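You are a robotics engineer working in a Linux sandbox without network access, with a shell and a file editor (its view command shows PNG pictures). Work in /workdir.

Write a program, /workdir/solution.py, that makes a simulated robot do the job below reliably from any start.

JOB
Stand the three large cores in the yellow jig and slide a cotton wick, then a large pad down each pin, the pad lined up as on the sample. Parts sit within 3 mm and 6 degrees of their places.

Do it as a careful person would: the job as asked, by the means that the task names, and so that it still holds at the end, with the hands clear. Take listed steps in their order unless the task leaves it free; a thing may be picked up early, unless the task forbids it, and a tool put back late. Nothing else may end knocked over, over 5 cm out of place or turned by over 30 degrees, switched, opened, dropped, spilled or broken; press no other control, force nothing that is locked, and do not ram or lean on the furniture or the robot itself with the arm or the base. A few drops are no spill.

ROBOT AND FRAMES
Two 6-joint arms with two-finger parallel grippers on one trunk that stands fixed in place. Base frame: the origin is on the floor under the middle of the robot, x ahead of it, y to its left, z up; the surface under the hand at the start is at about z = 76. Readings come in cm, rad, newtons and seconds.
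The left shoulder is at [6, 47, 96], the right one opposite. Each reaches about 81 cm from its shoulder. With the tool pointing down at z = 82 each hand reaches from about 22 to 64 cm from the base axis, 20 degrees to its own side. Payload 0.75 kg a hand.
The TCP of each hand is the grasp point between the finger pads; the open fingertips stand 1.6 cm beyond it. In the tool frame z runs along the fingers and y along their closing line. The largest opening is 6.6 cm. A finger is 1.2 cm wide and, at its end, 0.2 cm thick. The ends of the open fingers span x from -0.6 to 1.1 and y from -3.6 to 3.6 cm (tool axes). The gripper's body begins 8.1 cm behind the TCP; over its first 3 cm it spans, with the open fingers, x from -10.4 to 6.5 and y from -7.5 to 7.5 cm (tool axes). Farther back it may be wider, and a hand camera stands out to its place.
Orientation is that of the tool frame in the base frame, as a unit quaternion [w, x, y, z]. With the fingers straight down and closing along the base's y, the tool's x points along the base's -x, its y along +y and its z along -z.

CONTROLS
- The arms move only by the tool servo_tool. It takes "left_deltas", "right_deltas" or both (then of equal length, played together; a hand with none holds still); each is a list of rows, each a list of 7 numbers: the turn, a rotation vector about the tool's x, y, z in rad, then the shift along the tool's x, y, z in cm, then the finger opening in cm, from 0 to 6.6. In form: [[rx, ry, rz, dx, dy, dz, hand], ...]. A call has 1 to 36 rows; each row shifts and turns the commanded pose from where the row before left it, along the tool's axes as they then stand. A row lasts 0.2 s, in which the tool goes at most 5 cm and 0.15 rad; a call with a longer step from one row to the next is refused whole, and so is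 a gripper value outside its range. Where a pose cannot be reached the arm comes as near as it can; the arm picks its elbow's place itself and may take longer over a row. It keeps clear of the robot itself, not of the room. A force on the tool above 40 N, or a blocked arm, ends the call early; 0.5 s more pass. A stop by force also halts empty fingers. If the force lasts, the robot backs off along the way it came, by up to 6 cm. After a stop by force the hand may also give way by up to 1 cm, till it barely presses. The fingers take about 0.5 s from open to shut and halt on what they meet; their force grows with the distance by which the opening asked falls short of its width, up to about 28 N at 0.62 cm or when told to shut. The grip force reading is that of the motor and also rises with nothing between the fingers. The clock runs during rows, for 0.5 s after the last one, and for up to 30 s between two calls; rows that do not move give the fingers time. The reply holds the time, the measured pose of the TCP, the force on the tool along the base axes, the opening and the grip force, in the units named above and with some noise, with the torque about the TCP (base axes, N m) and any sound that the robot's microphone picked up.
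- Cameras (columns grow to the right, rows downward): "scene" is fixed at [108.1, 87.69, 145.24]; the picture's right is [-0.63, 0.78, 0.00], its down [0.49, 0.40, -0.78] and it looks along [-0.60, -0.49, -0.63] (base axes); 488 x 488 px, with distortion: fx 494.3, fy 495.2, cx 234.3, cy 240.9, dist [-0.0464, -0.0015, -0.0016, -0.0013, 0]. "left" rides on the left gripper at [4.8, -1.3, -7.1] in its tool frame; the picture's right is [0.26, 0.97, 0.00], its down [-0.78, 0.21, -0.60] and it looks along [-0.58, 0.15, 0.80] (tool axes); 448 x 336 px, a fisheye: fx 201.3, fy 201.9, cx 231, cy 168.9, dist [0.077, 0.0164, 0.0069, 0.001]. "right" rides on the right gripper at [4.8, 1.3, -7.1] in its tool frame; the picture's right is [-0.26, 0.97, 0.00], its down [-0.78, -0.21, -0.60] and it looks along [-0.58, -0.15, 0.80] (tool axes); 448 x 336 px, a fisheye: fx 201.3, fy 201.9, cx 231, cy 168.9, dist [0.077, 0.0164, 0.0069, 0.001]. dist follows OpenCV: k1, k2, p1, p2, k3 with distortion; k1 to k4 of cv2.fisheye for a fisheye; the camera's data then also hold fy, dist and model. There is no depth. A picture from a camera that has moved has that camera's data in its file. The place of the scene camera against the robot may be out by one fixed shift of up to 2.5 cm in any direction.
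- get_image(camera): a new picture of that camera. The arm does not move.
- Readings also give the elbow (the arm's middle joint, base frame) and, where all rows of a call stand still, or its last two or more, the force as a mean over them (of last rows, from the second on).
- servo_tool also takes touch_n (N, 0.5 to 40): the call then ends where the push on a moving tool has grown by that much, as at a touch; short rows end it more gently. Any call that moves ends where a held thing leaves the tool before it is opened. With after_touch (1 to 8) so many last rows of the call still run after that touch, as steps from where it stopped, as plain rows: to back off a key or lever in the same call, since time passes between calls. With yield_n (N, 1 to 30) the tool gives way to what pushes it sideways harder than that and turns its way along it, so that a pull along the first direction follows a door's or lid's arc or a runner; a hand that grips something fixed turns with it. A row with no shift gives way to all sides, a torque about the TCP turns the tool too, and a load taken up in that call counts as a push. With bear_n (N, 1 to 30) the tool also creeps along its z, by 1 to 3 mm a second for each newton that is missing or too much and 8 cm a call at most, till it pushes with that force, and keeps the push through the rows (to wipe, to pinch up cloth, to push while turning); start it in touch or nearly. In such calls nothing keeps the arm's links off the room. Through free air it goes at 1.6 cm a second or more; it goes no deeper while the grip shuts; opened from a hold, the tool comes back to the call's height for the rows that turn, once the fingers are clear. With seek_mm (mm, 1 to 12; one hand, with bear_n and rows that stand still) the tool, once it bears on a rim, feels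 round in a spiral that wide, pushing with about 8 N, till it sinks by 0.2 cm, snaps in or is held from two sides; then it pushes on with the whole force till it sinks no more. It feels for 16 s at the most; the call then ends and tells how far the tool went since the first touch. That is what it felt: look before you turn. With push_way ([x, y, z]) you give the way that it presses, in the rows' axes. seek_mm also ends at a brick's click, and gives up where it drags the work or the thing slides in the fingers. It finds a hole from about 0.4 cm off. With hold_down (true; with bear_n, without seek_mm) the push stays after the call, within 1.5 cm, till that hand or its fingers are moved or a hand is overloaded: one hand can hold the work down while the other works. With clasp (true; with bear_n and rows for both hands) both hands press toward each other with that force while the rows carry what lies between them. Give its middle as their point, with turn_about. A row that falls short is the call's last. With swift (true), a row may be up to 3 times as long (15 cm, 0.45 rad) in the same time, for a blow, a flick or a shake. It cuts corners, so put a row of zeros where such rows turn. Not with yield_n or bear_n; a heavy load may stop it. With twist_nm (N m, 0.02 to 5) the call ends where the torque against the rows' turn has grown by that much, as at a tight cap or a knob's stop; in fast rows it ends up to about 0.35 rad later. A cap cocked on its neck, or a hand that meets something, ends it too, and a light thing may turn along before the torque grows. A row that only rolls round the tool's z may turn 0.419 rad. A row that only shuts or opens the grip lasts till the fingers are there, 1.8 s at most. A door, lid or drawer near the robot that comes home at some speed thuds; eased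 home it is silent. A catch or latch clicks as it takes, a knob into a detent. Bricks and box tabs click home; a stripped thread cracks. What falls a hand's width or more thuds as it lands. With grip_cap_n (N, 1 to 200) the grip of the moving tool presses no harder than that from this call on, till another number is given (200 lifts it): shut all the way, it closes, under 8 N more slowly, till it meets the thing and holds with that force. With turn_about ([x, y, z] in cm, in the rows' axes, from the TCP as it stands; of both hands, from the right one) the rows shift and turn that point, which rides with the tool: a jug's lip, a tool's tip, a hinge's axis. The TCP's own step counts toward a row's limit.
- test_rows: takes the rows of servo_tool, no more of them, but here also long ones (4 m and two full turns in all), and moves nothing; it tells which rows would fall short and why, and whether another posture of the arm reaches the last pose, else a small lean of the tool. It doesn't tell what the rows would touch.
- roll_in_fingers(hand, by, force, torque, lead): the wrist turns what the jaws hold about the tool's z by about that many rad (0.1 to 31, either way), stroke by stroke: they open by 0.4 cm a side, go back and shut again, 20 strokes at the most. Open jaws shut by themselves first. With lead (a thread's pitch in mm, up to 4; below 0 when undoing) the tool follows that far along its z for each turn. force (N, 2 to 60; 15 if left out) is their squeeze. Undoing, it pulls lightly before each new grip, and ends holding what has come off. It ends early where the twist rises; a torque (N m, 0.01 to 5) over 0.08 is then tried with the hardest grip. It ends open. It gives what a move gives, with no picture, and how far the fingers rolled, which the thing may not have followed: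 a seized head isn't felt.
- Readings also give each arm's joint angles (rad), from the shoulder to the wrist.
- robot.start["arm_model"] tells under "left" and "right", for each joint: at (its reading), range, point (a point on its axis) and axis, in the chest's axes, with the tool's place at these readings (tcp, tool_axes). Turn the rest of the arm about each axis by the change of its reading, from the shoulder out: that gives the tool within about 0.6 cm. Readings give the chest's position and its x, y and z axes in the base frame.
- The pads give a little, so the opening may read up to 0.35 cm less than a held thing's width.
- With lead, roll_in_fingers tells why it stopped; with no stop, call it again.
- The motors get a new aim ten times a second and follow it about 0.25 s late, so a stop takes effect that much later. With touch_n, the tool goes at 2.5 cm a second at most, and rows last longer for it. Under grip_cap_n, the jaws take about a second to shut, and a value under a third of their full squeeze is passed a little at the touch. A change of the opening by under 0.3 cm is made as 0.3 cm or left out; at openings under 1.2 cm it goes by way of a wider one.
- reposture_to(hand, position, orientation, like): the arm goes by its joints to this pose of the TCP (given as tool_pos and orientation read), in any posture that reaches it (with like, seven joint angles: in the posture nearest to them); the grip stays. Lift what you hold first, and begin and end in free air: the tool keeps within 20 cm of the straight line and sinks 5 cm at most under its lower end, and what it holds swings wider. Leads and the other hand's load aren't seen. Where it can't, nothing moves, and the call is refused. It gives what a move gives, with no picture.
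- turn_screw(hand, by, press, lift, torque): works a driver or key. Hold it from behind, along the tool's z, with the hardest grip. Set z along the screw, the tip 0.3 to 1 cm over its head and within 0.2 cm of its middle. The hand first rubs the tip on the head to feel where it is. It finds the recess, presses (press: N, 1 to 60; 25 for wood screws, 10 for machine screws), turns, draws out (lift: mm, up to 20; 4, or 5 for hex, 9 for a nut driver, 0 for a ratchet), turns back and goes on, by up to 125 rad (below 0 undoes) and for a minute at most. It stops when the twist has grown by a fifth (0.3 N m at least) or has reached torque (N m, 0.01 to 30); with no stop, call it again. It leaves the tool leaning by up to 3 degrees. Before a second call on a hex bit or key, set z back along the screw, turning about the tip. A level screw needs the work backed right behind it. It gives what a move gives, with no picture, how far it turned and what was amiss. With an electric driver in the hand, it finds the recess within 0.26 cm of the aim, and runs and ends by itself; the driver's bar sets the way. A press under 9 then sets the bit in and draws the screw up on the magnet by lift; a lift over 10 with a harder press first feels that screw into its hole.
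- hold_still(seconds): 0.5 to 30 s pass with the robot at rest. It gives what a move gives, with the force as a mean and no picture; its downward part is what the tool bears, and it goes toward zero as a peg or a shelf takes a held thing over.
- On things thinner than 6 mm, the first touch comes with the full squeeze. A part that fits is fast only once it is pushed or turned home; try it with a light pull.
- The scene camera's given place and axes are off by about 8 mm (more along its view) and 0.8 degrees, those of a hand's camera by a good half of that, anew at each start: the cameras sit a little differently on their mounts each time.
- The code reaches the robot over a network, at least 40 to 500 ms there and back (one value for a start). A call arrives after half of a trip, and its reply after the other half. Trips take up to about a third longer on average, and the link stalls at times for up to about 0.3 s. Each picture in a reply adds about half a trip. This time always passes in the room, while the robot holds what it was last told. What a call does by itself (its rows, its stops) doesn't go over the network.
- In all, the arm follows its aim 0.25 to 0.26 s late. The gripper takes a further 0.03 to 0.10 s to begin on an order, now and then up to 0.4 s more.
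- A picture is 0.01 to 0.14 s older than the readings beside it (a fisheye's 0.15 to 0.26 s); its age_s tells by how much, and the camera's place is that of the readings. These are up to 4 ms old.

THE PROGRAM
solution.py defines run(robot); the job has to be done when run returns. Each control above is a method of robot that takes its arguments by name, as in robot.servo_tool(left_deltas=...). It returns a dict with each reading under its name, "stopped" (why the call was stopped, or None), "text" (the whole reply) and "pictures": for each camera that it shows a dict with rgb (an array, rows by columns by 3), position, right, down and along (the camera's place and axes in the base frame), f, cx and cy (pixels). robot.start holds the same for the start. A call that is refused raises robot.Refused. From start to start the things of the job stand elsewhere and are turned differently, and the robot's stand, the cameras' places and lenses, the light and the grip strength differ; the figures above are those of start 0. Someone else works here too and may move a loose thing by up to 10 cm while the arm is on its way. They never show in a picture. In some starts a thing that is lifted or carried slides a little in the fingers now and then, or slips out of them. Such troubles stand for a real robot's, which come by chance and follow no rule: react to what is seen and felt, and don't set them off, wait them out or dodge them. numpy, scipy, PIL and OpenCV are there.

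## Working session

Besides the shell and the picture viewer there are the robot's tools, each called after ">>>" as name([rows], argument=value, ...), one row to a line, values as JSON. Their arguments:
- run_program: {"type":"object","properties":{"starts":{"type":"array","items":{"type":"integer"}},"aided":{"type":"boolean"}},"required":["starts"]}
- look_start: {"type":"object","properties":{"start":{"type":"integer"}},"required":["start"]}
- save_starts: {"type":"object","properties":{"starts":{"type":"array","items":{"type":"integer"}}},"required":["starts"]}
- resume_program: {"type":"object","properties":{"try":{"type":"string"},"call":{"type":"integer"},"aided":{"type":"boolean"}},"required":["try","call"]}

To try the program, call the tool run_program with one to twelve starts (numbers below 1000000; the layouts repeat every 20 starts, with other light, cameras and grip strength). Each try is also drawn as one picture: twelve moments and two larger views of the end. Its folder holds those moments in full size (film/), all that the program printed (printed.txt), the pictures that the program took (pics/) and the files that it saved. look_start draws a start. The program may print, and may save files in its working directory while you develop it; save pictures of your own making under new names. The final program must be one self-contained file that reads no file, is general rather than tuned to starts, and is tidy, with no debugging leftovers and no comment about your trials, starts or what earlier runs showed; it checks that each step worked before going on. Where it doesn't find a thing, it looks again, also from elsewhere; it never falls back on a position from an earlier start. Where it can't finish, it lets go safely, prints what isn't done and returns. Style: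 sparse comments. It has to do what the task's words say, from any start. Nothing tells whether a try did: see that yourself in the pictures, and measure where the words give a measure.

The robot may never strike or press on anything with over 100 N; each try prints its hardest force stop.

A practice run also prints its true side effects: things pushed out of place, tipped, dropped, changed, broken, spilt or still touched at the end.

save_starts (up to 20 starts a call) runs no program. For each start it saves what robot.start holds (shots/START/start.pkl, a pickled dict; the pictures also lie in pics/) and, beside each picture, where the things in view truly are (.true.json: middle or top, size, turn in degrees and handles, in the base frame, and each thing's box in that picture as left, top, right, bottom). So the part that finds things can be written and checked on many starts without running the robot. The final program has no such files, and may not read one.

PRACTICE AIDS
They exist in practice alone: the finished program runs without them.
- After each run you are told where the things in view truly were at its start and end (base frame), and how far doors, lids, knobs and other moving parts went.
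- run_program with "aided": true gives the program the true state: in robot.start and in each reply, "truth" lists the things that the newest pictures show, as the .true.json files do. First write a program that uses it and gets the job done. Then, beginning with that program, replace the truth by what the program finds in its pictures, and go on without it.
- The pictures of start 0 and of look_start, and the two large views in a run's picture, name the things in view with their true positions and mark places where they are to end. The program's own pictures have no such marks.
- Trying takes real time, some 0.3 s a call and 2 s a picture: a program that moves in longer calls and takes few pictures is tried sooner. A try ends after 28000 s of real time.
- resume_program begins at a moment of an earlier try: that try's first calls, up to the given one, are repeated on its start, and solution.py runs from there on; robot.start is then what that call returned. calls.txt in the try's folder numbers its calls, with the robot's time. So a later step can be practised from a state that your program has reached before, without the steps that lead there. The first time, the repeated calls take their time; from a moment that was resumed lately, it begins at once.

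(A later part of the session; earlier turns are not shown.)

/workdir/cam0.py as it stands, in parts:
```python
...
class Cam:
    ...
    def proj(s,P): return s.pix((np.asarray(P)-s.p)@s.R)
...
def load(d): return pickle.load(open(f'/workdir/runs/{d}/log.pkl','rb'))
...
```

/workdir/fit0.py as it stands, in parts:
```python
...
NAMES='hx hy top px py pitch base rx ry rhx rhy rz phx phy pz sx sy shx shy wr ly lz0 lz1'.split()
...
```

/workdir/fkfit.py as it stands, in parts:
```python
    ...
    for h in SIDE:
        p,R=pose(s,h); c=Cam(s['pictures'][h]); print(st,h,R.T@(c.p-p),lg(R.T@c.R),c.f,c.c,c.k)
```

```bash
cd /workdir && cat fit0.py && cat arm3.py && cat fing.py && cat dims.py
```

```text
exec(open('/workdir/cam0.py').read())
from scipy.optimize import least_squares
from scipy import ndimage as ni
YEL=np.array([.7,0,-.7]); LUM=np.array([.4,.45,.15]); RG=np.array([.6,.4,0]); RED=np.array([1.,0,0])
def seg(a,b,inward,w,step=.5,trim=.15):
    a=np.array(a,float);b=np.array(b,float);L=np.linalg.norm(b-a);t=(b-a)/L
    n=max(2,int(L/step+.777));s=np.linspace(trim,L-trim,n)
    return np.hstack([a+s[:,None]*t,np.tile(np.r_[t,inward,w],(n,1))])
def jig_model(g,eye,g0=None):
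    hx,hy,top,px,py,pitch,base,rx,ry,rhx,rhy,rz,phx,phy=g
    E=[]
    for s in(-1,1):
        vx=s*eye[0]>2.2; vy=s*eye[1]>10.1
        E.append(seg([s*hx,-hy,top],[s*hx,hy,top],[-s,0,0],RG if vx else YEL,step=.5*hy/9.9))
        E.append(seg([-hx,s*hy,top],[hx,s*hy,top],[0,-s,0],RG if vy else YEL,step=.3*hx/2))
        for t in(-1,1):
            wx=t*eye[0]>2.2
            if vy!=wx: E.append(seg([t*hx,s*hy,base],[t*hx,s*hy,top],[-t,0,0] if vy else [0,-s,0],YEL,step=.3*(top-base)/2.5))
        if vy: E.append(seg([-hx,s*hy,base],[hx,s*hy,base],[0,0,1],YEL,step=.3*hx/2))
        for k in(-1,0,1):
            y=k*pitch
            E.append(seg([s*px,y-py,top],[s*px,y+py,top],[s,0,0],RG,step=.4*py/1.9))
            E.append(seg([-px,y+s*py,top],[px,y+s*py,top],[0,s,0],RG,step=.3*px))
        if s*(eye[0]-rx)<0: E.append(seg([rx+s*rhx,ry-rhy,rz],[rx+s*rhx,ry+rhy,rz],[-s,0,0],RED,step=.5*rhy/6.4))
        else: E.append(seg([rx+s*rhx,ry-rhy,rz],[rx+s*rhx,ry+rhy,rz],[-s,0,0],RED,step=.5*rhy/6.4))
        E.append(seg([rx-rhx,ry+s*rhy,rz],[rx+rhx,ry+s*rhy,rz],[0,-s,0],RED,step=.3*rhx/1.35))
    return np.vstack(E)
G0=np.array([2,9.9,2.7,1.,1.92,6.6,.2,-10.7,-4.5,1.35,6.4,.2,2.2,11.5])
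def frames(cam,E):
    uv=cam.proj(E[:,:3]); t=cam.proj(E[:,:3]+.01*E[:,3:6])-uv; i=cam.proj(E[:,:3]+.01*E[:,6:9])-uv
    n=np.stack([-t[:,1],t[:,0]],1); n/=np.linalg.norm(n,axis=1)[:,None]+1e-12
    n*=np.sign((n*i).sum(1))[:,None]
    return uv,n
def profile(img,uv,n,w,r):
    s=np.arange(-r-1,r+1.01,.5); t=np.stack([-n[:,1],n[:,0]],1); V=0
    for o in(-.7,.7):
        P=(uv[:,None]+s[None,:,None]*n[:,None]+o*t[:,None]).astype(np.float32)
        V=V+cv2.remap(img,P[...,0],P[...,1],cv2.INTER_LINEAR,borderMode=cv2.BORDER_REPLICATE)/2
    F=(V*w[:,None]).sum(2)
    return s[2:-2],(F[:,4:]-F[:,:-4])/2
def search(cam,img,E,r,bad):
    uv,n=frames(cam,E); s,D=profile(img,uv,n,E[:,9:12],r)
    k=np.argmax(D*np.exp(-.5*(s/(r*.9))**2),1); k=np.clip(k,1,len(s)-2); i=np.arange(len(k))
    for _ in range(2):
        k=np.clip(k+np.argmax(np.stack([D[i,k-1],D[i,k],D[i,k+1]],1),1)-1,1,len(s)-2)
    a,b,c=D[i,k-1],D[i,k],D[i,k+1]
    off=s[k]+.5*np.clip((a-c)/(2*(a-2*b+c)-1e-9),-1,1)
    T=uv+off[:,None]*n
    ok=(b>4)&(b>=a)&(b>=c)&(T[:,0]>3)&(T[:,0]<444)&(T[:,1]>3)&(T[:,1]<332)
    ok&=~bad[np.clip(T[:,1].round().astype(int),0,335),np.clip(T[:,0].round().astype(int),0,447)]
    return T,n,ok*np.minimum(b/15,1)
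def moved(cam,x,pivot):
    import copy; c=copy.copy(cam); D=rv(x[3:]); c.R=D@cam.R; c.p=pivot+D@(cam.p-pivot)+x[:3]; return c
def draw(cam,E,wt=None,sc=2):
    im=cv2.resize(np.ascontiguousarray(cam.rgb[...,::-1]),None,fx=sc,fy=sc,interpolation=cv2.INTER_CUBIC)
    for k,p in enumerate(cam.proj(E[:,:3])):
        cv2.circle(im,tuple(int(v) for v in np.round(((p+.5)*sc-.5)*8)),8,(0,0,255) if wt is None or wt[k]>0 else (255,0,0),-1,cv2.LINE_AA,3)
    return im
def fit_cam(cam,O,g,bad,coarse=True):
    img=cam.rgb.astype(np.float32); E=jig_model(g,cam.p-O); E[:,:3]+=O
    if coarse:
        E=E[::3];uv,n=frames(cam,E); Y=cv2.GaussianBlur(np.clip(img[...,0]-img[...,2],0,80)+.3*img[...,0],(0,0),1.5)
        gx=cv2.Sobel(Y,cv2.CV_32F,1,0)*~bad;gy=cv2.Sobel(Y,cv2.CV_32F,0,1)*~bad; m=np.hypot(gx,gy)+40; gx/=m;gy/=m
        best=(-1e9,None);C=(E[:,:3]-cam.p)@cam.R; import copy
        for a in np.radians(np.arange(-8,8.1,1.)):
            for b in np.radians(np.arange(-8,8.1,1.)):
                for c in np.radians([-4,-2,0,2,4]):
                    D=rv([a,b,c]); u=cam.pix(C@D).round().astype(int); u=np.clip(u,0,[447,335])
                    sc=(gx[u[:,1],u[:,0]]*n[:,0]+gy[u[:,1],u[:,0]]*n[:,1]).sum()
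                    if sc>best[0]: best=(sc,D)
        cam=copy.copy(cam); cam.R=cam.R@best[1]
    for r in((7,6,5,4,3,2,2) if coarse else (2,2)):
        E=jig_model(g,cam.p-O); E[:,:3]+=O
        T,n,wt=search(cam,img,E,r,bad)
        f=lambda x:((moved(cam,x,O).proj(E[:,:3])-T)*n).sum(1)
        r0=f(np.zeros(6)); J=np.stack([(f(np.eye(6)[k]*1e-4)-r0)*1e4 for k in range(6)],1); x=np.zeros(6)
        for _ in range(8):
            W=wt**2/(1+((r0+J@x)/(r/5))**2); H=J.T@(J*W[:,None]); x=-np.linalg.solve(H+np.diag([.1]*3+[25]*3),J.T@(W*r0))
        cam=moved(cam,x,O)
    res=((cam.proj(E[:,:3])-T)*n).sum(1)
    return cam,E,T,n,wt,res,H
def badmask(ims):
    m=np.percentile(np.stack([i.max(2) for i in ims]),85,axis=0)<85
    return ni.binary_dilation(ni.binary_opening(m,iterations=1),iterations=4)
def seg(a,b,inward,w,n,trim=.15):
    a=np.array(a,float);b=np.array(b,float);L=np.linalg.norm(b-a);t=(b-a)/L
    s=np.linspace(trim,L-trim,n)
    return np.hstack([a+s[:,None]*t,np.tile(np.r_[t,inward,w],(n,1))])
def ring(c,r,sgn,w,n):
    a=np.arange(n)*2*np.pi/n; d=np.stack([np.cos(a),np.sin(a),0*a],1)
    return np.hstack([c+r*d,np.stack([-d[:,1],d[:,0],0*a],1),sgn*d,np.tile(w,(n,1))])
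NAMES='hx hy top px py pitch base rx ry rhx rhy rz phx phy pz sx sy shx shy wr ly lz0 lz1'.split()
G1=np.array([1.886,9.77,2.5,1.0,1.9,6.535,.2,-10.5,-4.5,1.285,6.4,.25,2.2,11.3,.2,.5,16.7,1.65,4.1,.24,3.0,.8,1.9])
def jig_model(g,eye):
    hx,hy,top,px,py,pitch,base,rx,ry,rhx,rhy,rz,phx,phy,pz,sx,sy,shx,shy,wr,ly,lz0,lz1=g
    E=[]
    for s in(-1,1):
        vx=s*eye[0]>2.2; vy=s*eye[1]>10.1
        E.append(seg([s*hx,-hy,top],[s*hx,hy,top],[-s,0,0],RG if vx else YEL,36))
        E.append(seg([-hx,s*hy,top],[hx,s*hy,top],[0,-s,0],RG if vy else YEL,12))
        for t in(-1,1):
            wx=t*eye[0]>2.2
            if vy!=wx: E.append(seg([t*hx,s*hy,base],[t*hx,s*hy,top],[-t,0,0] if vy else [0,-s,0],YEL,7))
        if vy: E.append(seg([-hx,s*hy,base],[hx,s*hy,base],[0,0,1],YEL,10))
        if s*eye[1]>0 : E.append(seg([-phx,s*phy,pz],[phx,s*phy,pz],[0,-s,0],RED,10))
        for k in(-1,0,1):
            y=k*6.535
            if s*eye[0]>.6*eye[2]: E.append(seg([s*px,k*pitch-py,top],[s*px,k*pitch+py,top],[s,0,0],RG,7))
            if s*(eye[1]-y)>.6*eye[2]: E.append(seg([-px,k*pitch+s*py,top],[px,k*pitch+s*py,top],[0,s,0],RG,5))
        E.append(seg([rx+s*rhx,ry-rhy,rz],[rx+s*rhx,ry+rhy,rz],[-s,0,0],RED,22))
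        E.append(seg([rx-rhx,ry+s*rhy,rz],[rx+rhx,ry+s*rhy,rz],[0,-s,0],RED,8))
        E.append(seg([sx-shx,sy+s*shy,pz],[sx+shx,sy+s*shy,pz],[0,-s,0],RED,8))
        for t in (-1,1): E.append(seg([sx+t*shx,sy+s*shy,pz],[sx+t*shx,sy+s*(shy-1.2),pz],[-t,0,0],RED,3))
        if eye[0]<-6:
            E.append(seg([-hx,s*ly,lz0],[-hx,s*ly,lz1],[0,s,0],YEL,4))
            E.append(seg([-hx,-ly,lz1 if s>0 else lz0],[-hx,ly,lz1 if s>0 else lz0],[0,0,s],YEL,10))
    for k in(-1,0,1): E.append(ring(np.array([rx,ry+k*3.6,3.]),wr,1,LUM,10))
    return np.vstack(E)
exec(open('/workdir/arm2.py').read().split("for run in")[0])
def axes(h,q):
    s=SIDE[h]; B=Rz(s*q[0]); o=np.array([6,-47.*s,96])
    e=o+B@Ry(q[1]+BEND)[:,2]*L1; F=B@Ry(q[1]+q[2]); w=e+F[:,2]*L2; F2=F@Rz(s*q[3]); R=F2@Ry(q[4])@Rz(s*q[5])
    return np.array([[0,0,s],B[:,1],B[:,1],s*F[:,2],F2[:,1],s*R[:,2]]),np.array([o,o,e,w,w,w])
def tw(ax,pt,O): return np.vstack([np.cross(ax,O-pt).T,ax.T])
for run in ('004_start3','004_start6'):
  for h in SIDE:
    D=[d for d in data if d['h']==h and d['run']==run]
    for d in D:
        c0,c,O=d['c0'],d['c'],d['O']; p,R=pose(d['e']['read'],h); q=ik2(h,p,R,joints(d['e']['read'],h)); t=grav(h,q)
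        Dl=c.R@c0.R.T; P=c0.p+c0.R@[0,-2.6,9.5]; d['P']=P
        d['z']=np.r_[c.p+c.R@[0,-2.6,9.5]-P,lg(Dl)]
        S=tw(*axes(h,q),P); I=np.eye(3); Z=np.zeros((3,3))
        d['A']=np.hstack([S,np.vstack([R,Z]),tw(R.T,np.tile(c0.p,(3,1)),P),np.vstack([I,Z]),tw(I,np.tile(O,(3,1)),P),S*t,S*np.tanh(t/.02),S*(q-[1,.7,1.2,0,1,.5])])
        T=np.eye(6); T[:3,3:]=np.cross(np.eye(3),P-O).T
        d['C']=T@np.linalg.inv(d['H']/.3**2+1e-3*np.eye(6))@T.T+np.diag([.03]*3+[.001]*3)**2
        if d['e']['tag']=='fine': d['dq']=q-ik(h,*d['e']['cmd'])
    V=[d for d in D if d['e']['tag']=='view']
    print(run,h)
    for mode in ('','p','pr','pg','prg','pgb','prgs'):
        sg=np.r_[[.05]*6,[.4]*3,[.01]*3,[1*('p' in mode)]*3,[.03*('r' in mode)]*3,[.05*('g' in mode)]*6,[.02*('b' in mode)]*6,[.02*('s' in mode)]*6]+1e-7
        H=np.diag(sg**-2)+sum(d['A'].T@np.linalg.solve(d['C'],d['A']) for d in V); x=np.linalg.solve(H,sum(d['A'].T@np.linalg.solve(d['C'],d['z']) for d in V))
        r=np.array([d['z']-d['A']@x for d in V]); chi=np.mean([e@np.linalg.solve(d['C'],e) for e,d in zip(r,V)]); r[:,3:]*=57.3
        print('%5s'%mode,'%.1f'%chi,np.sqrt((r**2).mean(0)).round(2),'off',(x[:6]*1e3).round().astype(int),'mt',x[6:9].round(2),np.degrees(x[9:12]).round(1),'base',x[12:15].round(2),np.degrees(x[15:18]).round(1),'g',(x[19:24]*1e3).round().astype(int),'b',(x[25:30]*1e3).round().astype(int))
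    F=[d for d in D if d['e']['tag']=='fine']
    if F: print('fine',np.array([d['z']-d['A']@x for d in F]).std(0)*[1,1,1,57,57,57])
exec(open('/workdir/arm2.py').read().split("for run in")[0])
L=load('003_start3'); h='right'
c=camof(L[4]); p,R=pose(L[4]['read'],h)
print(R.T@(c.p-p))
cp=np.array([4.80,1.27,-7.1]); cR=MT[h][1]
Ms=np.array([np.r_[pose(e['read'],h)[1].T@(camof(e).p-pose(e['read'],h)[0])] for e in L[:11]]); cp=np.median(Ms,0)+[-.11,.15,-.37]; print(cp)
cR=rv(np.radians([.1,-.4,0]))@cR
def hit(uv,y):
    d=cR@c.ray_c(uv); return cp+d*(y-cp[1])/d[1]
for w,pts in((6.6,[(162,139.5),(169.5,157),(147,300),(291,107.5),(291.5,124),(362,282)]),(3.99,[(184.5,134),(191.5,150),(174,305),(264,113),(266,130),(330,295)]),(2.01,[(203,128.5),(209.5,144),(199,305)])):
    print(w,[hit(u,w/2*(1 if k>2 else -1)).round(2).tolist() for k,u in enumerate(pts)])
NEG=-np.array([.3,.5,.2])
def model(g,w,s):
    xn,xf,zt,af,an,bn,tn,y0=g[:8]; y=s*(w/2+y0)
    return np.vstack([seg([xf,y,zt],[xf+af*4.5,y+s*g[14]*4.5,zt-4.5],[1,0,0],NEG,20,.25),seg([xf,y,zt],[xn,y,zt],[0,0,-1],NEG,5,.25)]+([seg([xn,y+s*tn,zt],[xn+an*3,y+s*(tn+bn*3),zt-3],[-1,0,0],NEG,14,.25)]))
g=np.array([.85,-.17,1.45,-.15,.2,.3,.0,0,0,0,0,0,0,0.,.02])
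def cam_of(e,g):
    k=camof(e); k.p=cp+g[8:11]; k.R=rv(g[11:14])@cR; return k
nobad=np.zeros((336,448),bool)
for it in range(10):
    obs=[]
    for e in L[0:9]:
        w=e['read']['right_gripper_width']
        for s in(-1,1):
            k=cam_of(e,g); E=model(g,w,s); T,n,wt=search(k,np.sqrt(k.rgb.astype(np.float32)*255),E,10 if it<4 else 3,nobad)
            if w<3.5 and s>0: wt[20:25]=0
            obs.append((e,w,s,T,n,wt))
    f=lambda g:np.r_[np.concatenate([((cam_of(e,g).proj(model(g,w,s)[:,:3])-T)*n).sum(1)*wt for e,w,s,T,n,wt in obs]),g[8:11]*[300,3,300],g[11:14]*[300,3000,300],g[7]*10]
    sol=least_squares(f,g,loss='cauchy',f_scale=2 if it<4 else .4); g=sol.x
print(g.round(3).tolist(),np.median(abs(sol.fun)))
mont([draw(cam_of(e,g),np.vstack([model(g,e['read']['right_gripper_width'],s) for s in(-1,1)]))[150:,150:] for e in (L[2],L[6],L[8])],3,'v/a.png')
exec(open('/workdir/fit0.py').read())
g,data=pickle.load(open('ba2.pkl','rb'))
def frame(yaw,tilt):
    x=Rz(np.radians(yaw))[:,0]; z0=np.cross(x,[0,0,1]); z=z0*np.sin(np.radians(tilt))+np.array([0,0,1])*np.cos(np.radians(tilt)); return np.stack([x,np.cross(z,x),z],1)
def rect(c,p,R,a,b,off=0,res=.02):
    U,V=np.meshgrid(np.arange(-3,3,res),np.arange(5.5,-5.5,-res))
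    P=p+U[...,None]*R[:,a]+V[...,None]*R[:,b]+off*R[:,3-a-b]
    uv=c.proj(P).astype(np.float32); im=cv2.remap(c.rgb,uv[...,0],uv[...,1],cv2.INTER_CUBIC)[...,::-1]; im=(255*(im/255.)**.7).astype(np.uint8)
    for v in range(-5,6): cv2.line(im,(0,int((5.5-v)/res)),(300,int((5.5-v)/res)),(0,0,200),1); cv2.putText(im,str(v),(0,int((5.5-v)/res)),0,.4,(0,255,255))
    for u in range(-2,3): cv2.line(im,(int((u+3)/res),0),(int((u+3)/res),600),(0,0,200),1)
    return im
out=[];cand=[]
for d in data:
    if d['e']['tag']!='view': continue
    for t in d['e']['reply']['truth']:
        if t['name']=='large core':
            p=np.array(t['centre']);R=frame(t['yaw'],t['tilt']); e=(d['c'].p-p)@R; u=d['c'].proj(p+np.array([[0,0,4.6],[2,0,-4.6],[-2,0,-4.6]])@R.T).round().astype(int)
            if np.all((u>10)&(u<[440,326])) and not d['bad'][u[:,1],u[:,0]].any(): cand.append((e,d,p,R))
top=sorted(cand,key=lambda k:abs(k[0][0])+abs(k[0][2])+.5*k[0][1])[:3]
side=sorted(cand,key=lambda k:k[0][1]/(abs(k[0][0])+.1)+.03*np.linalg.norm(k[0]))[:2]
for e,d,p,R in top: print(e); out.append(rect(d['c'],p,R,0,2))
e,d,p,R=top[0]; out.append(rect(d['c'],p,R,0,2,.8))
for e,d,p,R in side: print(e); out.append(rect(d['c'],p,R,1,2))
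sp=np.array([.5,18,6.]); 
cs=[d for d in data if d['e']['tag']=='view' and d['h']=='left' and not d['bad'][tuple(np.clip(d['c'].proj(d['O']+sp).astype(int),0,[447,335])[::-1])]]
cs=sorted(cs,key=lambda d:abs((d['c'].p-d['O']-sp)[2])+.6*abs((d['c'].p-d['O']-sp)[1]))[:6]
for d in cs: print(d['c'].p-d['O']-sp); out.append(rect(d['c'],d['O']+sp,np.eye(3),1,2))
mont(out,6,'v/a.png')
```

View /workdir/start0/pics/000_scene.png

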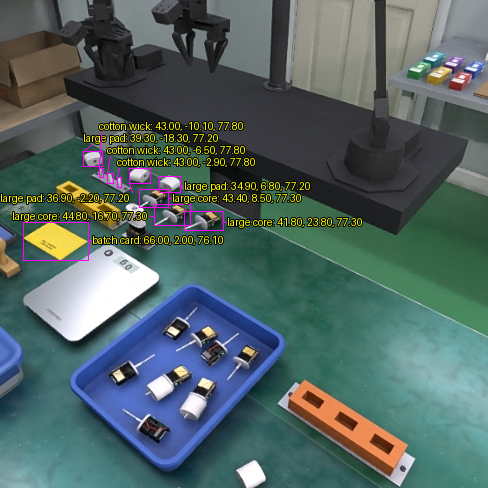

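```bash
cd /workdir && ls runs runs/004_start3 | head -40; cat exp2.py; cat arm2.py | head -40; cat mont.py; python3 - <<'E'
import json,glob
for s in range(20):
    f=sorted(glob.glob(f'shots/{s}/pics/*scene*.true.json'))[0]
    T=json.load(open(f))
    if s==0: print(type(T), (T if isinstance(T,dict) else T[0]))
E
```

```text
runs:
002_start3
003_start3
004_start3
004_start6

runs/004_start3:
calls.txt
film
film.png
log.pkl
pics
printed.txt
solution.py
def run(robot):
    b=Bot(robot)
    rng=np.random.default_rng(1)
    wick=[t['centre'] for t in robot.start['truth'] if t['name']=='cotton wick']
    jig=np.mean(wick,0)+[10,4.5,0]; jig[2]=78
    G=np.array([[0,3.6,1.6],[0,-3.6,1.6],[-10.4,0,-8.1],[6.5,0,-7],[2.5,7.5,-8],[2.5,-7.5,-8],[-2.5,7.5,-8],[-2.5,-7.5,-8]])
    def ok(p,R):
        P=p+G@R.T
        return P[:,2].min()>83 and np.all((np.hypot(P[:,0]-jig[0]-2,P[:,1]-jig[1]-16)>8)|(P[:,2]>90))
    for h,o in(('right','left'),('left','right')):
        jgo(b,o,np.array([30,-35*SIDE[o],103.]),ori())
        n=0
        while n<24:
            R=ori(SIDE[h]*rng.uniform(-20,75),rng.uniform(-10,60),0 if n<17 else rng.uniform(-180,180))
            cam=R@[4.8,1.3*SIDE[h],-7.1]
            look=R@rv(rng.normal(0,.12,3))@np.array([-.25,-.08*SIDE[h],.96])
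            p=jig-look*rng.uniform(15,26)-cam
            q1=ik(h,p,R)
            if q1 is None or abs(q1[3])>2 or not ok(p,R): continue
            q0=ik(h,*b.cmd[h])
            if not all(ok(*fk(h,q0+(q1-q0)*t)) for t in np.linspace(0,1,15)): continue
            jgo(b,h,p,R,w=6.6); b.pic(h,'view'); b.log[-1]['cmd']=b.cmd[h]; n+=1
        jgo(b,h,b.cmd[h][0]+[-3,0,3],b.cmd[h][1]) if ik(h,b.cmd[h][0]+[-3,0,3],b.cmd[h][1]) is not None else None
        jgo(b,h,np.array([35,-12*SIDE[h],103.]),ori())
    h='left'
    p=jig+[-6,3,9];R=ori(-30,40)
    jgo(b,h,p,R)
    for d,n in(([0,0,0],2),([.1,0,0],5),([-.1,0,0],6),([0,.1,0],5),([0,-.1,0],6),([0,0,-.1],6),([0,0,.1],6)):
        for i in range(n):
            p=p+d; b.go(h,p,R,still=2); b.pic(h,'fine'); b.log[-1]['cmd']=b.cmd[h]
    b.save()
exec(open('/workdir/fit0.py').read())
g,data=pickle.load(open('ba2.pkl','rb'))
def ik2(h,p,R,q0):
    f=lambda q:np.r_[fk(h,q)[0]-p,lg(fk(h,q)[1]@R.T)*20]
    return least_squares(f,q0).x
MT={'left':(np.array([4.80,-1.27,-7.1]),rv([-0.5429,-0.4185,1.2641])),'right':(np.array([4.8,1.27,-7.1]),rv([-0.4475,-0.5823,1.7594]))}
def grav(h,q):
    s=SIDE[h]; B=Rz(s*q[0]); o=np.array([6,-47.*s,96])
    e=o+B@Ry(q[1]+BEND)[:,2]*L1; F=B@Ry(q[1]+q[2]); w=e+F[:,2]*L2; F2=F@Rz(s*q[3]); R=F2@Ry(q[4])@Rz(s*q[5])
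    hand=w+R@[-1.2,0,8.5]; ms=[(.8,o+(e-o)*.65),(.75,e+(w-e)*.6),(.9,hand)]
    tq=lambda ax,pt,k:sum(m*np.cross(c-pt,[0,0,-.0981])@ax for m,c in ms[k:])
    return np.array([0,tq(B[:,1],o,0),tq(B[:,1],e,1),tq(s*F[:,2],w,2),tq(F2[:,1],w,2),tq(s*R[:,2],w,2)])
for run in ('004_start3','004_start6'):
  for h in SIDE:
    D=[d for d in data if d['h']==h and d['run']==run and d['e']['tag']=='view']
    for d in D:
        c0=d['c0']; Rt=c0.R@MT[h][1].T; d['q']=ik2(h,c0.p-Rt@MT[h][0],Rt,joints(d['e']['read'],h)); d['t']=grav(h,d['q'])
    def res(x,mode,raw=False):
        out=[]
        for d in D:
            q=d['q']+x[:6]
            if 'g' in mode: q=q+x[18:24]*d['t']
            if 'b' in mode: q=q+x[24:30]*np.tanh(d['t']/.02)
            if 's' in mode: q=q+x[30:36]*(d['q']-D[0]['q'])
            p,R=fk(h,q); Rc=R@rv(x[9:12])@MT[h][1]; pc=p+R@(MT[h][0]+x[6:9])
            if 'r' in mode: Dd=rv(x[15:18]); Rc=Dd@Rc; pc=d['O']+Dd@(pc-d['O'])
            pc=pc+x[12:15]*('p' in mode)
            c=d['c']; Dl=Rc@c.R.T; e=np.r_[pc-d['O']-Dl@(c.p-d['O']),lg(Dl)]
            if raw: tc=c.p+c.R@[0,-2.6,9.5]; out.append(np.r_[pc+Rc@[0,-2.6,9.5]-tc,np.degrees(e[3:])])
            else: out.append(e/[.04,.04,.04,.003,.003,.003])
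        if raw: return np.array(out)
        return np.r_[np.concatenate(out),x/np.r_[[.05]*6,[.4]*3,[.02]*3,[1]*3,[.03]*3,[.02]*6,[.02]*6,[.02]*6]]
    print(run,h)
    for mode in ('','p','pr','pg','pgb','pgbr','prgs'):
        s=least_squares(res,np.zeros(36),args=(mode,),loss='soft_l1',max_nfev=15); r=res(s.x,mode,True); x=s.x
        print('%5s'%mode,'rms',np.sqrt((r**2).mean(0)).round(2),'off',(x[:6]*1e3).round().astype(int),'mt',x[6:9].round(2),np.degrees(x[9:12]).round(1),'base',x[12:15].round(2),np.degrees(x[15:18]).round(1),'g',(x[19:24]*1e3).round().astype(int),'b',(x[25:30]*1e3).round().astype(int))
import cv2, numpy as np, sys
def mont(ims, cols, out, scale=1):
    ims=[cv2.resize(i,None,fx=scale,fy=scale,interpolation=cv2.INTER_CUBIC) if scale!=1 else i for i in ims]
    h=max(i.shape[0] for i in ims); w=max(i.shape[1] for i in ims)
    rows=(len(ims)+cols-1)//cols
    M=np.zeros((rows*h,cols*w,3),np.uint8)
    for k,i in enumerate(ims):
        M[k//cols*h:k//cols*h+i.shape[0],k%cols*w:k%cols*w+i.shape[1]]=i
    cv2.imwrite(out,M)
if __name__=='__main__':
    out=sys.argv[1]; cols=int(sys.argv[2]); sc=float(sys.argv[3])
    mont([cv2.imread(f) for f in sys.argv[4:]],cols,out,sc)
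<class 'dict'> {'time_s': 0.0, 'things': [{'name': 'large core', 'centre': [41.8, 23.8, 77.3], 'size': [4.5, 2.5, 9.3], 'yaw': 79.0, 'tilt': 85, 'foot_top_z': [75.7, 78.9], 'box': [184, 211, 223, 230]}, {'name': 'cotton wick', 'centre': [43.0, -2.9, 77.8], 'size': [0.8, 0.8, 2.4], 'yaw': -90.0, 'tilt': 0, 'foot_top_z': [76.6, 79.0], 'box': [117, 177, 121, 187]}, {'name': 'large pad', 'centre': [36.9, -2.2, 77.2], 'size': [4.4, 2.5, 3.4], 'yaw': 14.0, 'tilt': 90, 'foot_top_z': [76.0, 78.5], 'box': [129, 168, 150, 183]}, {'name': 'large core', 'centre': [44.8, 16.7, 77.3], 'size': [4.5, 2.5, 9.3], 'yaw': 91.0, 'tilt': 85, 'foot_top_z': [75.7, 78.9], 'box': [154, 204, 190, 225]}, {'name': 'cotton wick', 'centre': [43.0, -6.5, 77.8], 'size': [0.8, 0.8, 2.4], 'yaw': -90.0, 'tilt': 0, 'foot_top_z': [76.6, 79.0], 'box': [107, 173, 113, 183]}, {'name': 'large pad', 'centre': [39.3, -18.3, 77.2], 'size': [4.4, 2.5, 3.4], 'yaw': -23.0, 'tilt': 90, 'foot_top_z': [76.0, 78.5], 'box': [83, 151, 102, 166]}, {'name': 'large core', 'centre': [43.4, 8.5, 77.3], 'size': [4.5, 2.5, 9.3], 'yaw': 95.0, 'tilt': 85, 'foot_top_z': [75.7, 78.9], 'box': [139, 189, 168, 207]}, {'name': 'cotton wick', 'centre': [43.0, -10.1, 77.8], 'size': [0.8, 0.8, 2.4], 'yaw': -90.0, 'tilt': 0, 'foot_top_z': [76.6, 79.0], 'box': [99, 168, 103, 177]}, {'name': 'large pad', 'centre': [34.9, 6.8, 77.2], 'size': [4.4, 2.5, 3.4], 'yaw': 95.0, 'tilt': 90, 'foot_top_z': [76.0, 78.5], 'box': [159, 176, 180, 192]}, {'name': 'batch card', 'centre': [66.0, 2.0, 76.1], 'size': [12.7, 7.6, 0.2], 'yaw': -86.0, 'tilt': 0, 'foot_top_z': [75.9, 76.3], 'box': [23, 222, 88, 260]}]}
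```

```bash
cd /workdir && python3 - <<'E'
import json,glob,numpy as np,pickle
Ls=[]
for s in range(20):
    things={}
    for f in sorted(glob.glob(f'shots/{s}/pics/*.true.json')):
        for t in json.load(open(f))['things']:
            things[(t['name'],tuple(t['centre']))]=t
    T=list(things.values())
    w=np.array([t['centre'] for t in T if t['name']=='cotton wick'])
    card=[t['centre'] for t in T if t['name']=='batch card']
    jig=np.array(card[0][:2])-[12.5,4] if card else None
    if len(w)==3: jig=w.mean(0)[:2]+[10.5,4.5]
    cs=[(t['centre'][0],t['centre'][1],t['yaw']) for t in T if t['name']=='large core']
    ps=[(t['centre'][0],t['centre'][1],t['yaw']) for t in T if t['name']=='large pad']
    Ls.append((jig,cs,ps))
    print(s,jig.round(1),'C',[(round(c[0]),round(c[1]),int(c[2])) for c in cs],'P',[(round(c[0]),round(c[1]),int(c[2])) for c in ps])
pickle.dump(Ls,open('layouts.pkl','wb'))
E
python3 mont.py v/a.png 3 1 runs/004_start3/pics/$(ls runs/004_start3/pics | grep png | sed -n 4p) runs/004_start3/pics/$(ls runs/004_start3/pics | grep png | sed -n 8p) runs/004_start3/pics/$(ls runs/004_start3/pics | grep png | sed -n 22p) runs/004_start3/pics/$(ls runs/004_start3/pics | grep png | sed -n 30p) runs/004_start3/pics/$(ls runs/004_start3/pics | grep png | sed -n 35p) runs/004_start3/pics/$(ls runs/004_start3/pics | grep png | sed -n 47p)
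```

```text
0 [53.5 -2. ] C [(42, 24, 79), (45, 17, 91), (43, 8, 95)] P [(37, -2, 14), (39, -18, -23), (35, 7, 95)]
1 [48.5 -2. ] C [(48, 27, 113), (36, 16, 93), (36, 8, 89)] P [(37, 2, 16), (59, -19, 100), (41, -24, 1)]
2 [ 43.5 -12. ] C [(35, 17, 73), (32, 7, 86), (34, -1, 99)] P [(32, -8, -154), (51, -28, -40), (27, -29, 51)]
3 [48.5 -2. ] C [(43, 29, 83), (38, 18, 79), (40, 9, 80)] P [(43, -19, 56), (46, -26, 76), (37, -28, -14)]
4 [48.5 -2. ] C [(35, 22, 91), (39, 15, 83), (39, 3, 79)] P [(56, -19, -63), (37, -24, 97), (46, -15, 79)]
5 [43.5  8. ] C [(37, 39, 116), (31, 26, 80), (34, 18, 76)] P [(28, -8, 76), (28, -17, 121), (38, -14, 177)]
6 [43.5 -2. ] C [(39, 26, 87), (31, 18, 76), (33, 7, 84)] P [(36, -22, 74), (27, -1, 69), (58, -22, -92)]
7 [48.5 -7. ] C [(37, 19, 116), (35, 10, 79), (39, 1, 95)] P [(32, -6, -147), (42, -21, 33), (50, -21, 2)]
8 [43.5 -2. ] C [(41, 28, 116), (33, 16, 69), (30, 5, 89)] P [(51, -28, 1), (36, -24, 19), (49, -20, -156)]
9 [48.5  3. ] C [(48, 32, 126), (41, 22, 85), (38, 7, 99)] P [(37, -20, 35), (41, -13, -39), (50, -14, -91)]
10 [48.5 -2. ] C [(46, 28, 82), (38, 19, 70), (38, 6, 102)] P [(39, -18, 68), (58, -15, -143), (44, -3, -164)]
11 [48.5  3. ] C [(46, 34, 87), (39, 25, 62), (35, 16, 83)] P [(43, -11, -177), (43, -18, 106), (32, -2, -69)]
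12 [43.5 -2. ] C [(35, 27, 97), (34, 20, 91), (33, 4, 95)] P [(28, -19, 15), (38, -24, -157), (50, -22, 51)]
13 [43.5  3. ] C [(34, 33, 105), (30, 22, 82), (30, 13, 99)] P [(50, -12, 175), (33, -21, 158), (28, 5, -139)]
14 [48.5  3. ] C [(46, 33, 108), (35, 23, 98), (38, 10, 108)] P [(39, -20, 25), (33, -12, 147), (47, -17, -131)]
15 [53.5  8. ] C [(42, 34, 102), (46, 27, 85), (44, 18, 64)] P [(37, -4, -36), (61, -8, -105), (55, -12, -96)]
16 [43.5 -2. ] C [(41, 28, 72), (35, 15, 100), (32, 5, 92)] P [(29, -20, -61), (52, -20, 0), (39, -10, 128)]
17 [53.5  3. ] C [(53, 31, 75), (40, 24, 76), (44, 14, 73)] P [(38, -14, -60), (42, -25, 110), (45, -18, 101)]
18 [43.5 -2. ] C [(35, 24, 94), (31, 16, 101), (32, 5, 80)] P [(52, -15, 25), (39, -5, -162), (38, -20, -166)]
19 [53.5  3. ] C [(50, 35, 107), (40, 24, 107), (44, 14, 74)] P [(47, 3, -93), (47, -18, 179), (38, -18, 107)]
```

View /workdir/v/a.png

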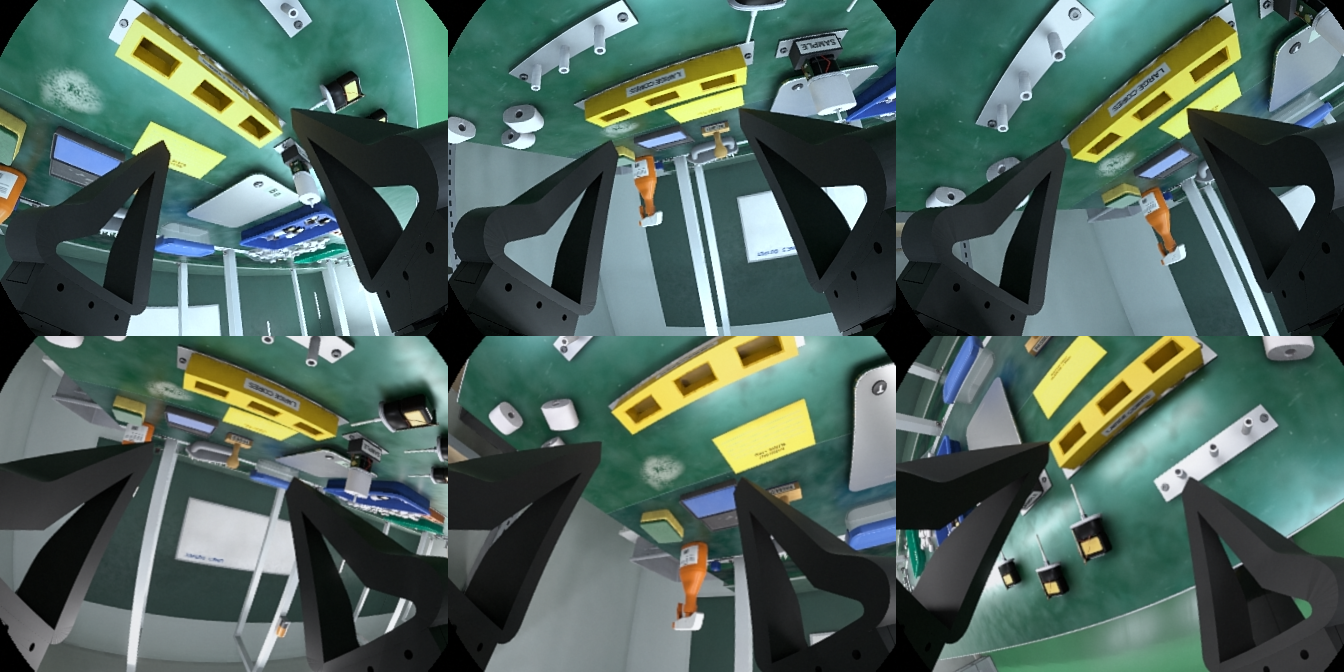

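```bash
cd /workdir && export OMP_NUM_THREADS=1 && cat > t.py <<'E'
exec(open('/workdir/fit0.py').read())
g,data=pickle.load(open('ba2.pkl','rb'))
print(dict(zip(NAMES,g.round(3).tolist())))
outs=[]
for run in ('004_start3',):
    D=[d for d in data if d['run']==run and d['e']['tag']=='view']
    res=.1
    X,Y=np.meshgrid(np.arange(35,-35,-res),np.arange(55,-45,-res),indexing='ij')
    S=[];Wt=[]
    for d in D:
        c=d['c'];P=np.stack([X,Y,0*X],-1)+d['O']; uv=c.proj(P).astype(np.float32)
        im=cv2.remap(c.rgb,uv[...,0],uv[...,1],cv2.INTER_LINEAR); ok=cv2.remap((~d['bad']).astype(np.uint8),uv[...,0],uv[...,1],cv2.INTER_NEAREST)
        v=c.p-P; w=ok*v[...,2]/np.linalg.norm(v,axis=-1)
        if not S: S=[im,w]
        else:
            m=w>S[1]; S[0][m]=im[m]; S[1]=np.maximum(w,S[1])
    im=np.ascontiguousarray(S[0][...,::-1])
    for x in range(-30,35,10): cv2.line(im,(0,int((35-x)/res)),(1000,int((35-x)/res)),(0,0,255),1); cv2.putText(im,str(x),(0,int((35-x)/res)),0,.5,(0,255,255))
    for y in range(-40,55,10): cv2.line(im,(int((55-y)/res),0),(int((55-y)/res),700),(0,0,255),1); cv2.putText(im,str(y),(int((55-y)/res),12),0,.5,(0,255,255))
    cv2.imwrite('v/a.png',im); print(D[0]['O'])
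e=data[0]['e']; print({k:v for k,v in e['read'].items() if k not in('truth',)}); print({k:v for k,v in e['reply']['pictures'][e['cam']].items() if k!='rgb'}, e['reply']['taken'])
E
python3 t.py
```

```text
{'hx': 1.901, 'hy': 9.792, 'top': 2.953, 'px': 1.068, 'py': 2.014, 'pitch': 6.607, 'base': 0.43, 'rx': -10.513, 'ry': -4.497, 'rhx': 1.288, 'rhy': 6.399, 'rz': 0.593, 'phx': 2.197, 'phy': 11.392, 'pz': 0.332, 'sx': 0.475, 'sy': 17.655, 'shx': 1.607, 'shy': 3.347, 'wr': 0.21, 'ly': 3.535, 'lz0': 1.014, 'lz1': 2.272}
[48.5 -2.  76. ]
{'stopped': None, 'text': "time_s: 141.5\nleft_tool_pos: [45.91, 5.13, 91.08]\nleft_orientation: [0.259, 0.529, 0.789, -0.176]\nleft_force: [-8.0, 6.0, 0.5]\nleft_mean force: [-6.87, 6.21, 0.66]\nleft_wrist_torque: [-0.02, -0.05, 0.02]\nleft_gripper_width: 6.6\nleft_finger_force: 0.1\nleft_joint angles: [0.717, 0.501, 0.0, 1.491, 0.476, 0.621, -0.78]\nleft_elbow: [20.81, 34.11, 119.41]\nright_tool_pos: [30.05, -34.85, 102.81]\nright_orientation: [-0.005, 0.002, 1.0, 0.001]\nright_force: [5.0, 2.7, 2.5]\nright_mean force: [5.43, 2.92, 1.85]\nright_wrist_torque: [-0.17, 0.14, -0.01]\nright_gripper_width: 6.6\nright_finger_force: 0.1\nright_joint angles: [0.464, -0.283, 0.0, 1.977, 0.007, 1.456, 0.466]\nright_elbow: [3.59, -48.19, 126.5]\nleft joints allow a turn about the tool's z of: [2.269, -3.84]\nchest position: [-0.0, -0.0, 96.01]\nchest axes: [[1.0, 0.0, 0.0], [0.0, 1.0, 0.0], [0.0, 0.0, 1.0]]", 'time_s': 141.5, 'left_tool_pos': [45.91, 5.13, 91.08], 'left_orientation': [0.259, 0.529, 0.789, -0.176], 'left_force': [-8.0, 6.0, 0.5], 'left_mean force': [-6.87, 6.21, 0.66], 'left_wrist_torque': [-0.02, -0.05, 0.02], 'left_gripper_width': 6.6, 'left_finger_force': 0.1, 'left_joint angles': [0.717, 0.501, 0.0, 1.491, 0.476, 0.621, -0.78], 'left_elbow':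 [20.81, 34.11, 119.41], 'right_tool_pos': [30.05, -34.85, 102.81], 'right_orientation': [-0.005, 0.002, 1.0, 0.001], 'right_force': [5.0, 2.7, 2.5], 'right_mean force': [5.43, 2.92, 1.85], 'right_wrist_torque': [-0.17, 0.14, -0.01], 'right_gripper_width': 6.6, 'right_finger_force': 0.1, 'right_joint angles': [0.464, -0.283, 0.0, 1.977, 0.007, 1.456, 0.466], 'right_elbow': [3.59, -48.19, 126.5], "left joints allow a turn about the tool's z of": [2.269, -3.84], 'chest position': [-0.0, -0.0, 96.01], 'chest axes': [[1.0, 0.0, 0.0], [0.0, 1.0, 0.0], [0.0, 0.0, 1.0]]}
{'position': array([41.65, 12.11, 93.92]), 'right': array([ 0.816,  0.556, -0.156]), 'down': array([ 0.296, -0.171,  0.94 ]), 'along': array([ 0.496, -0.813, -0.304]), 'f': 201.3, 'cx': 231.0, 'cy': 168.9, 'fy': 201.9, 'dist': array([0.077, 0.016, 0.007, 0.001]), 'model': 'fisheye', 'age_s': 0.208} 
```

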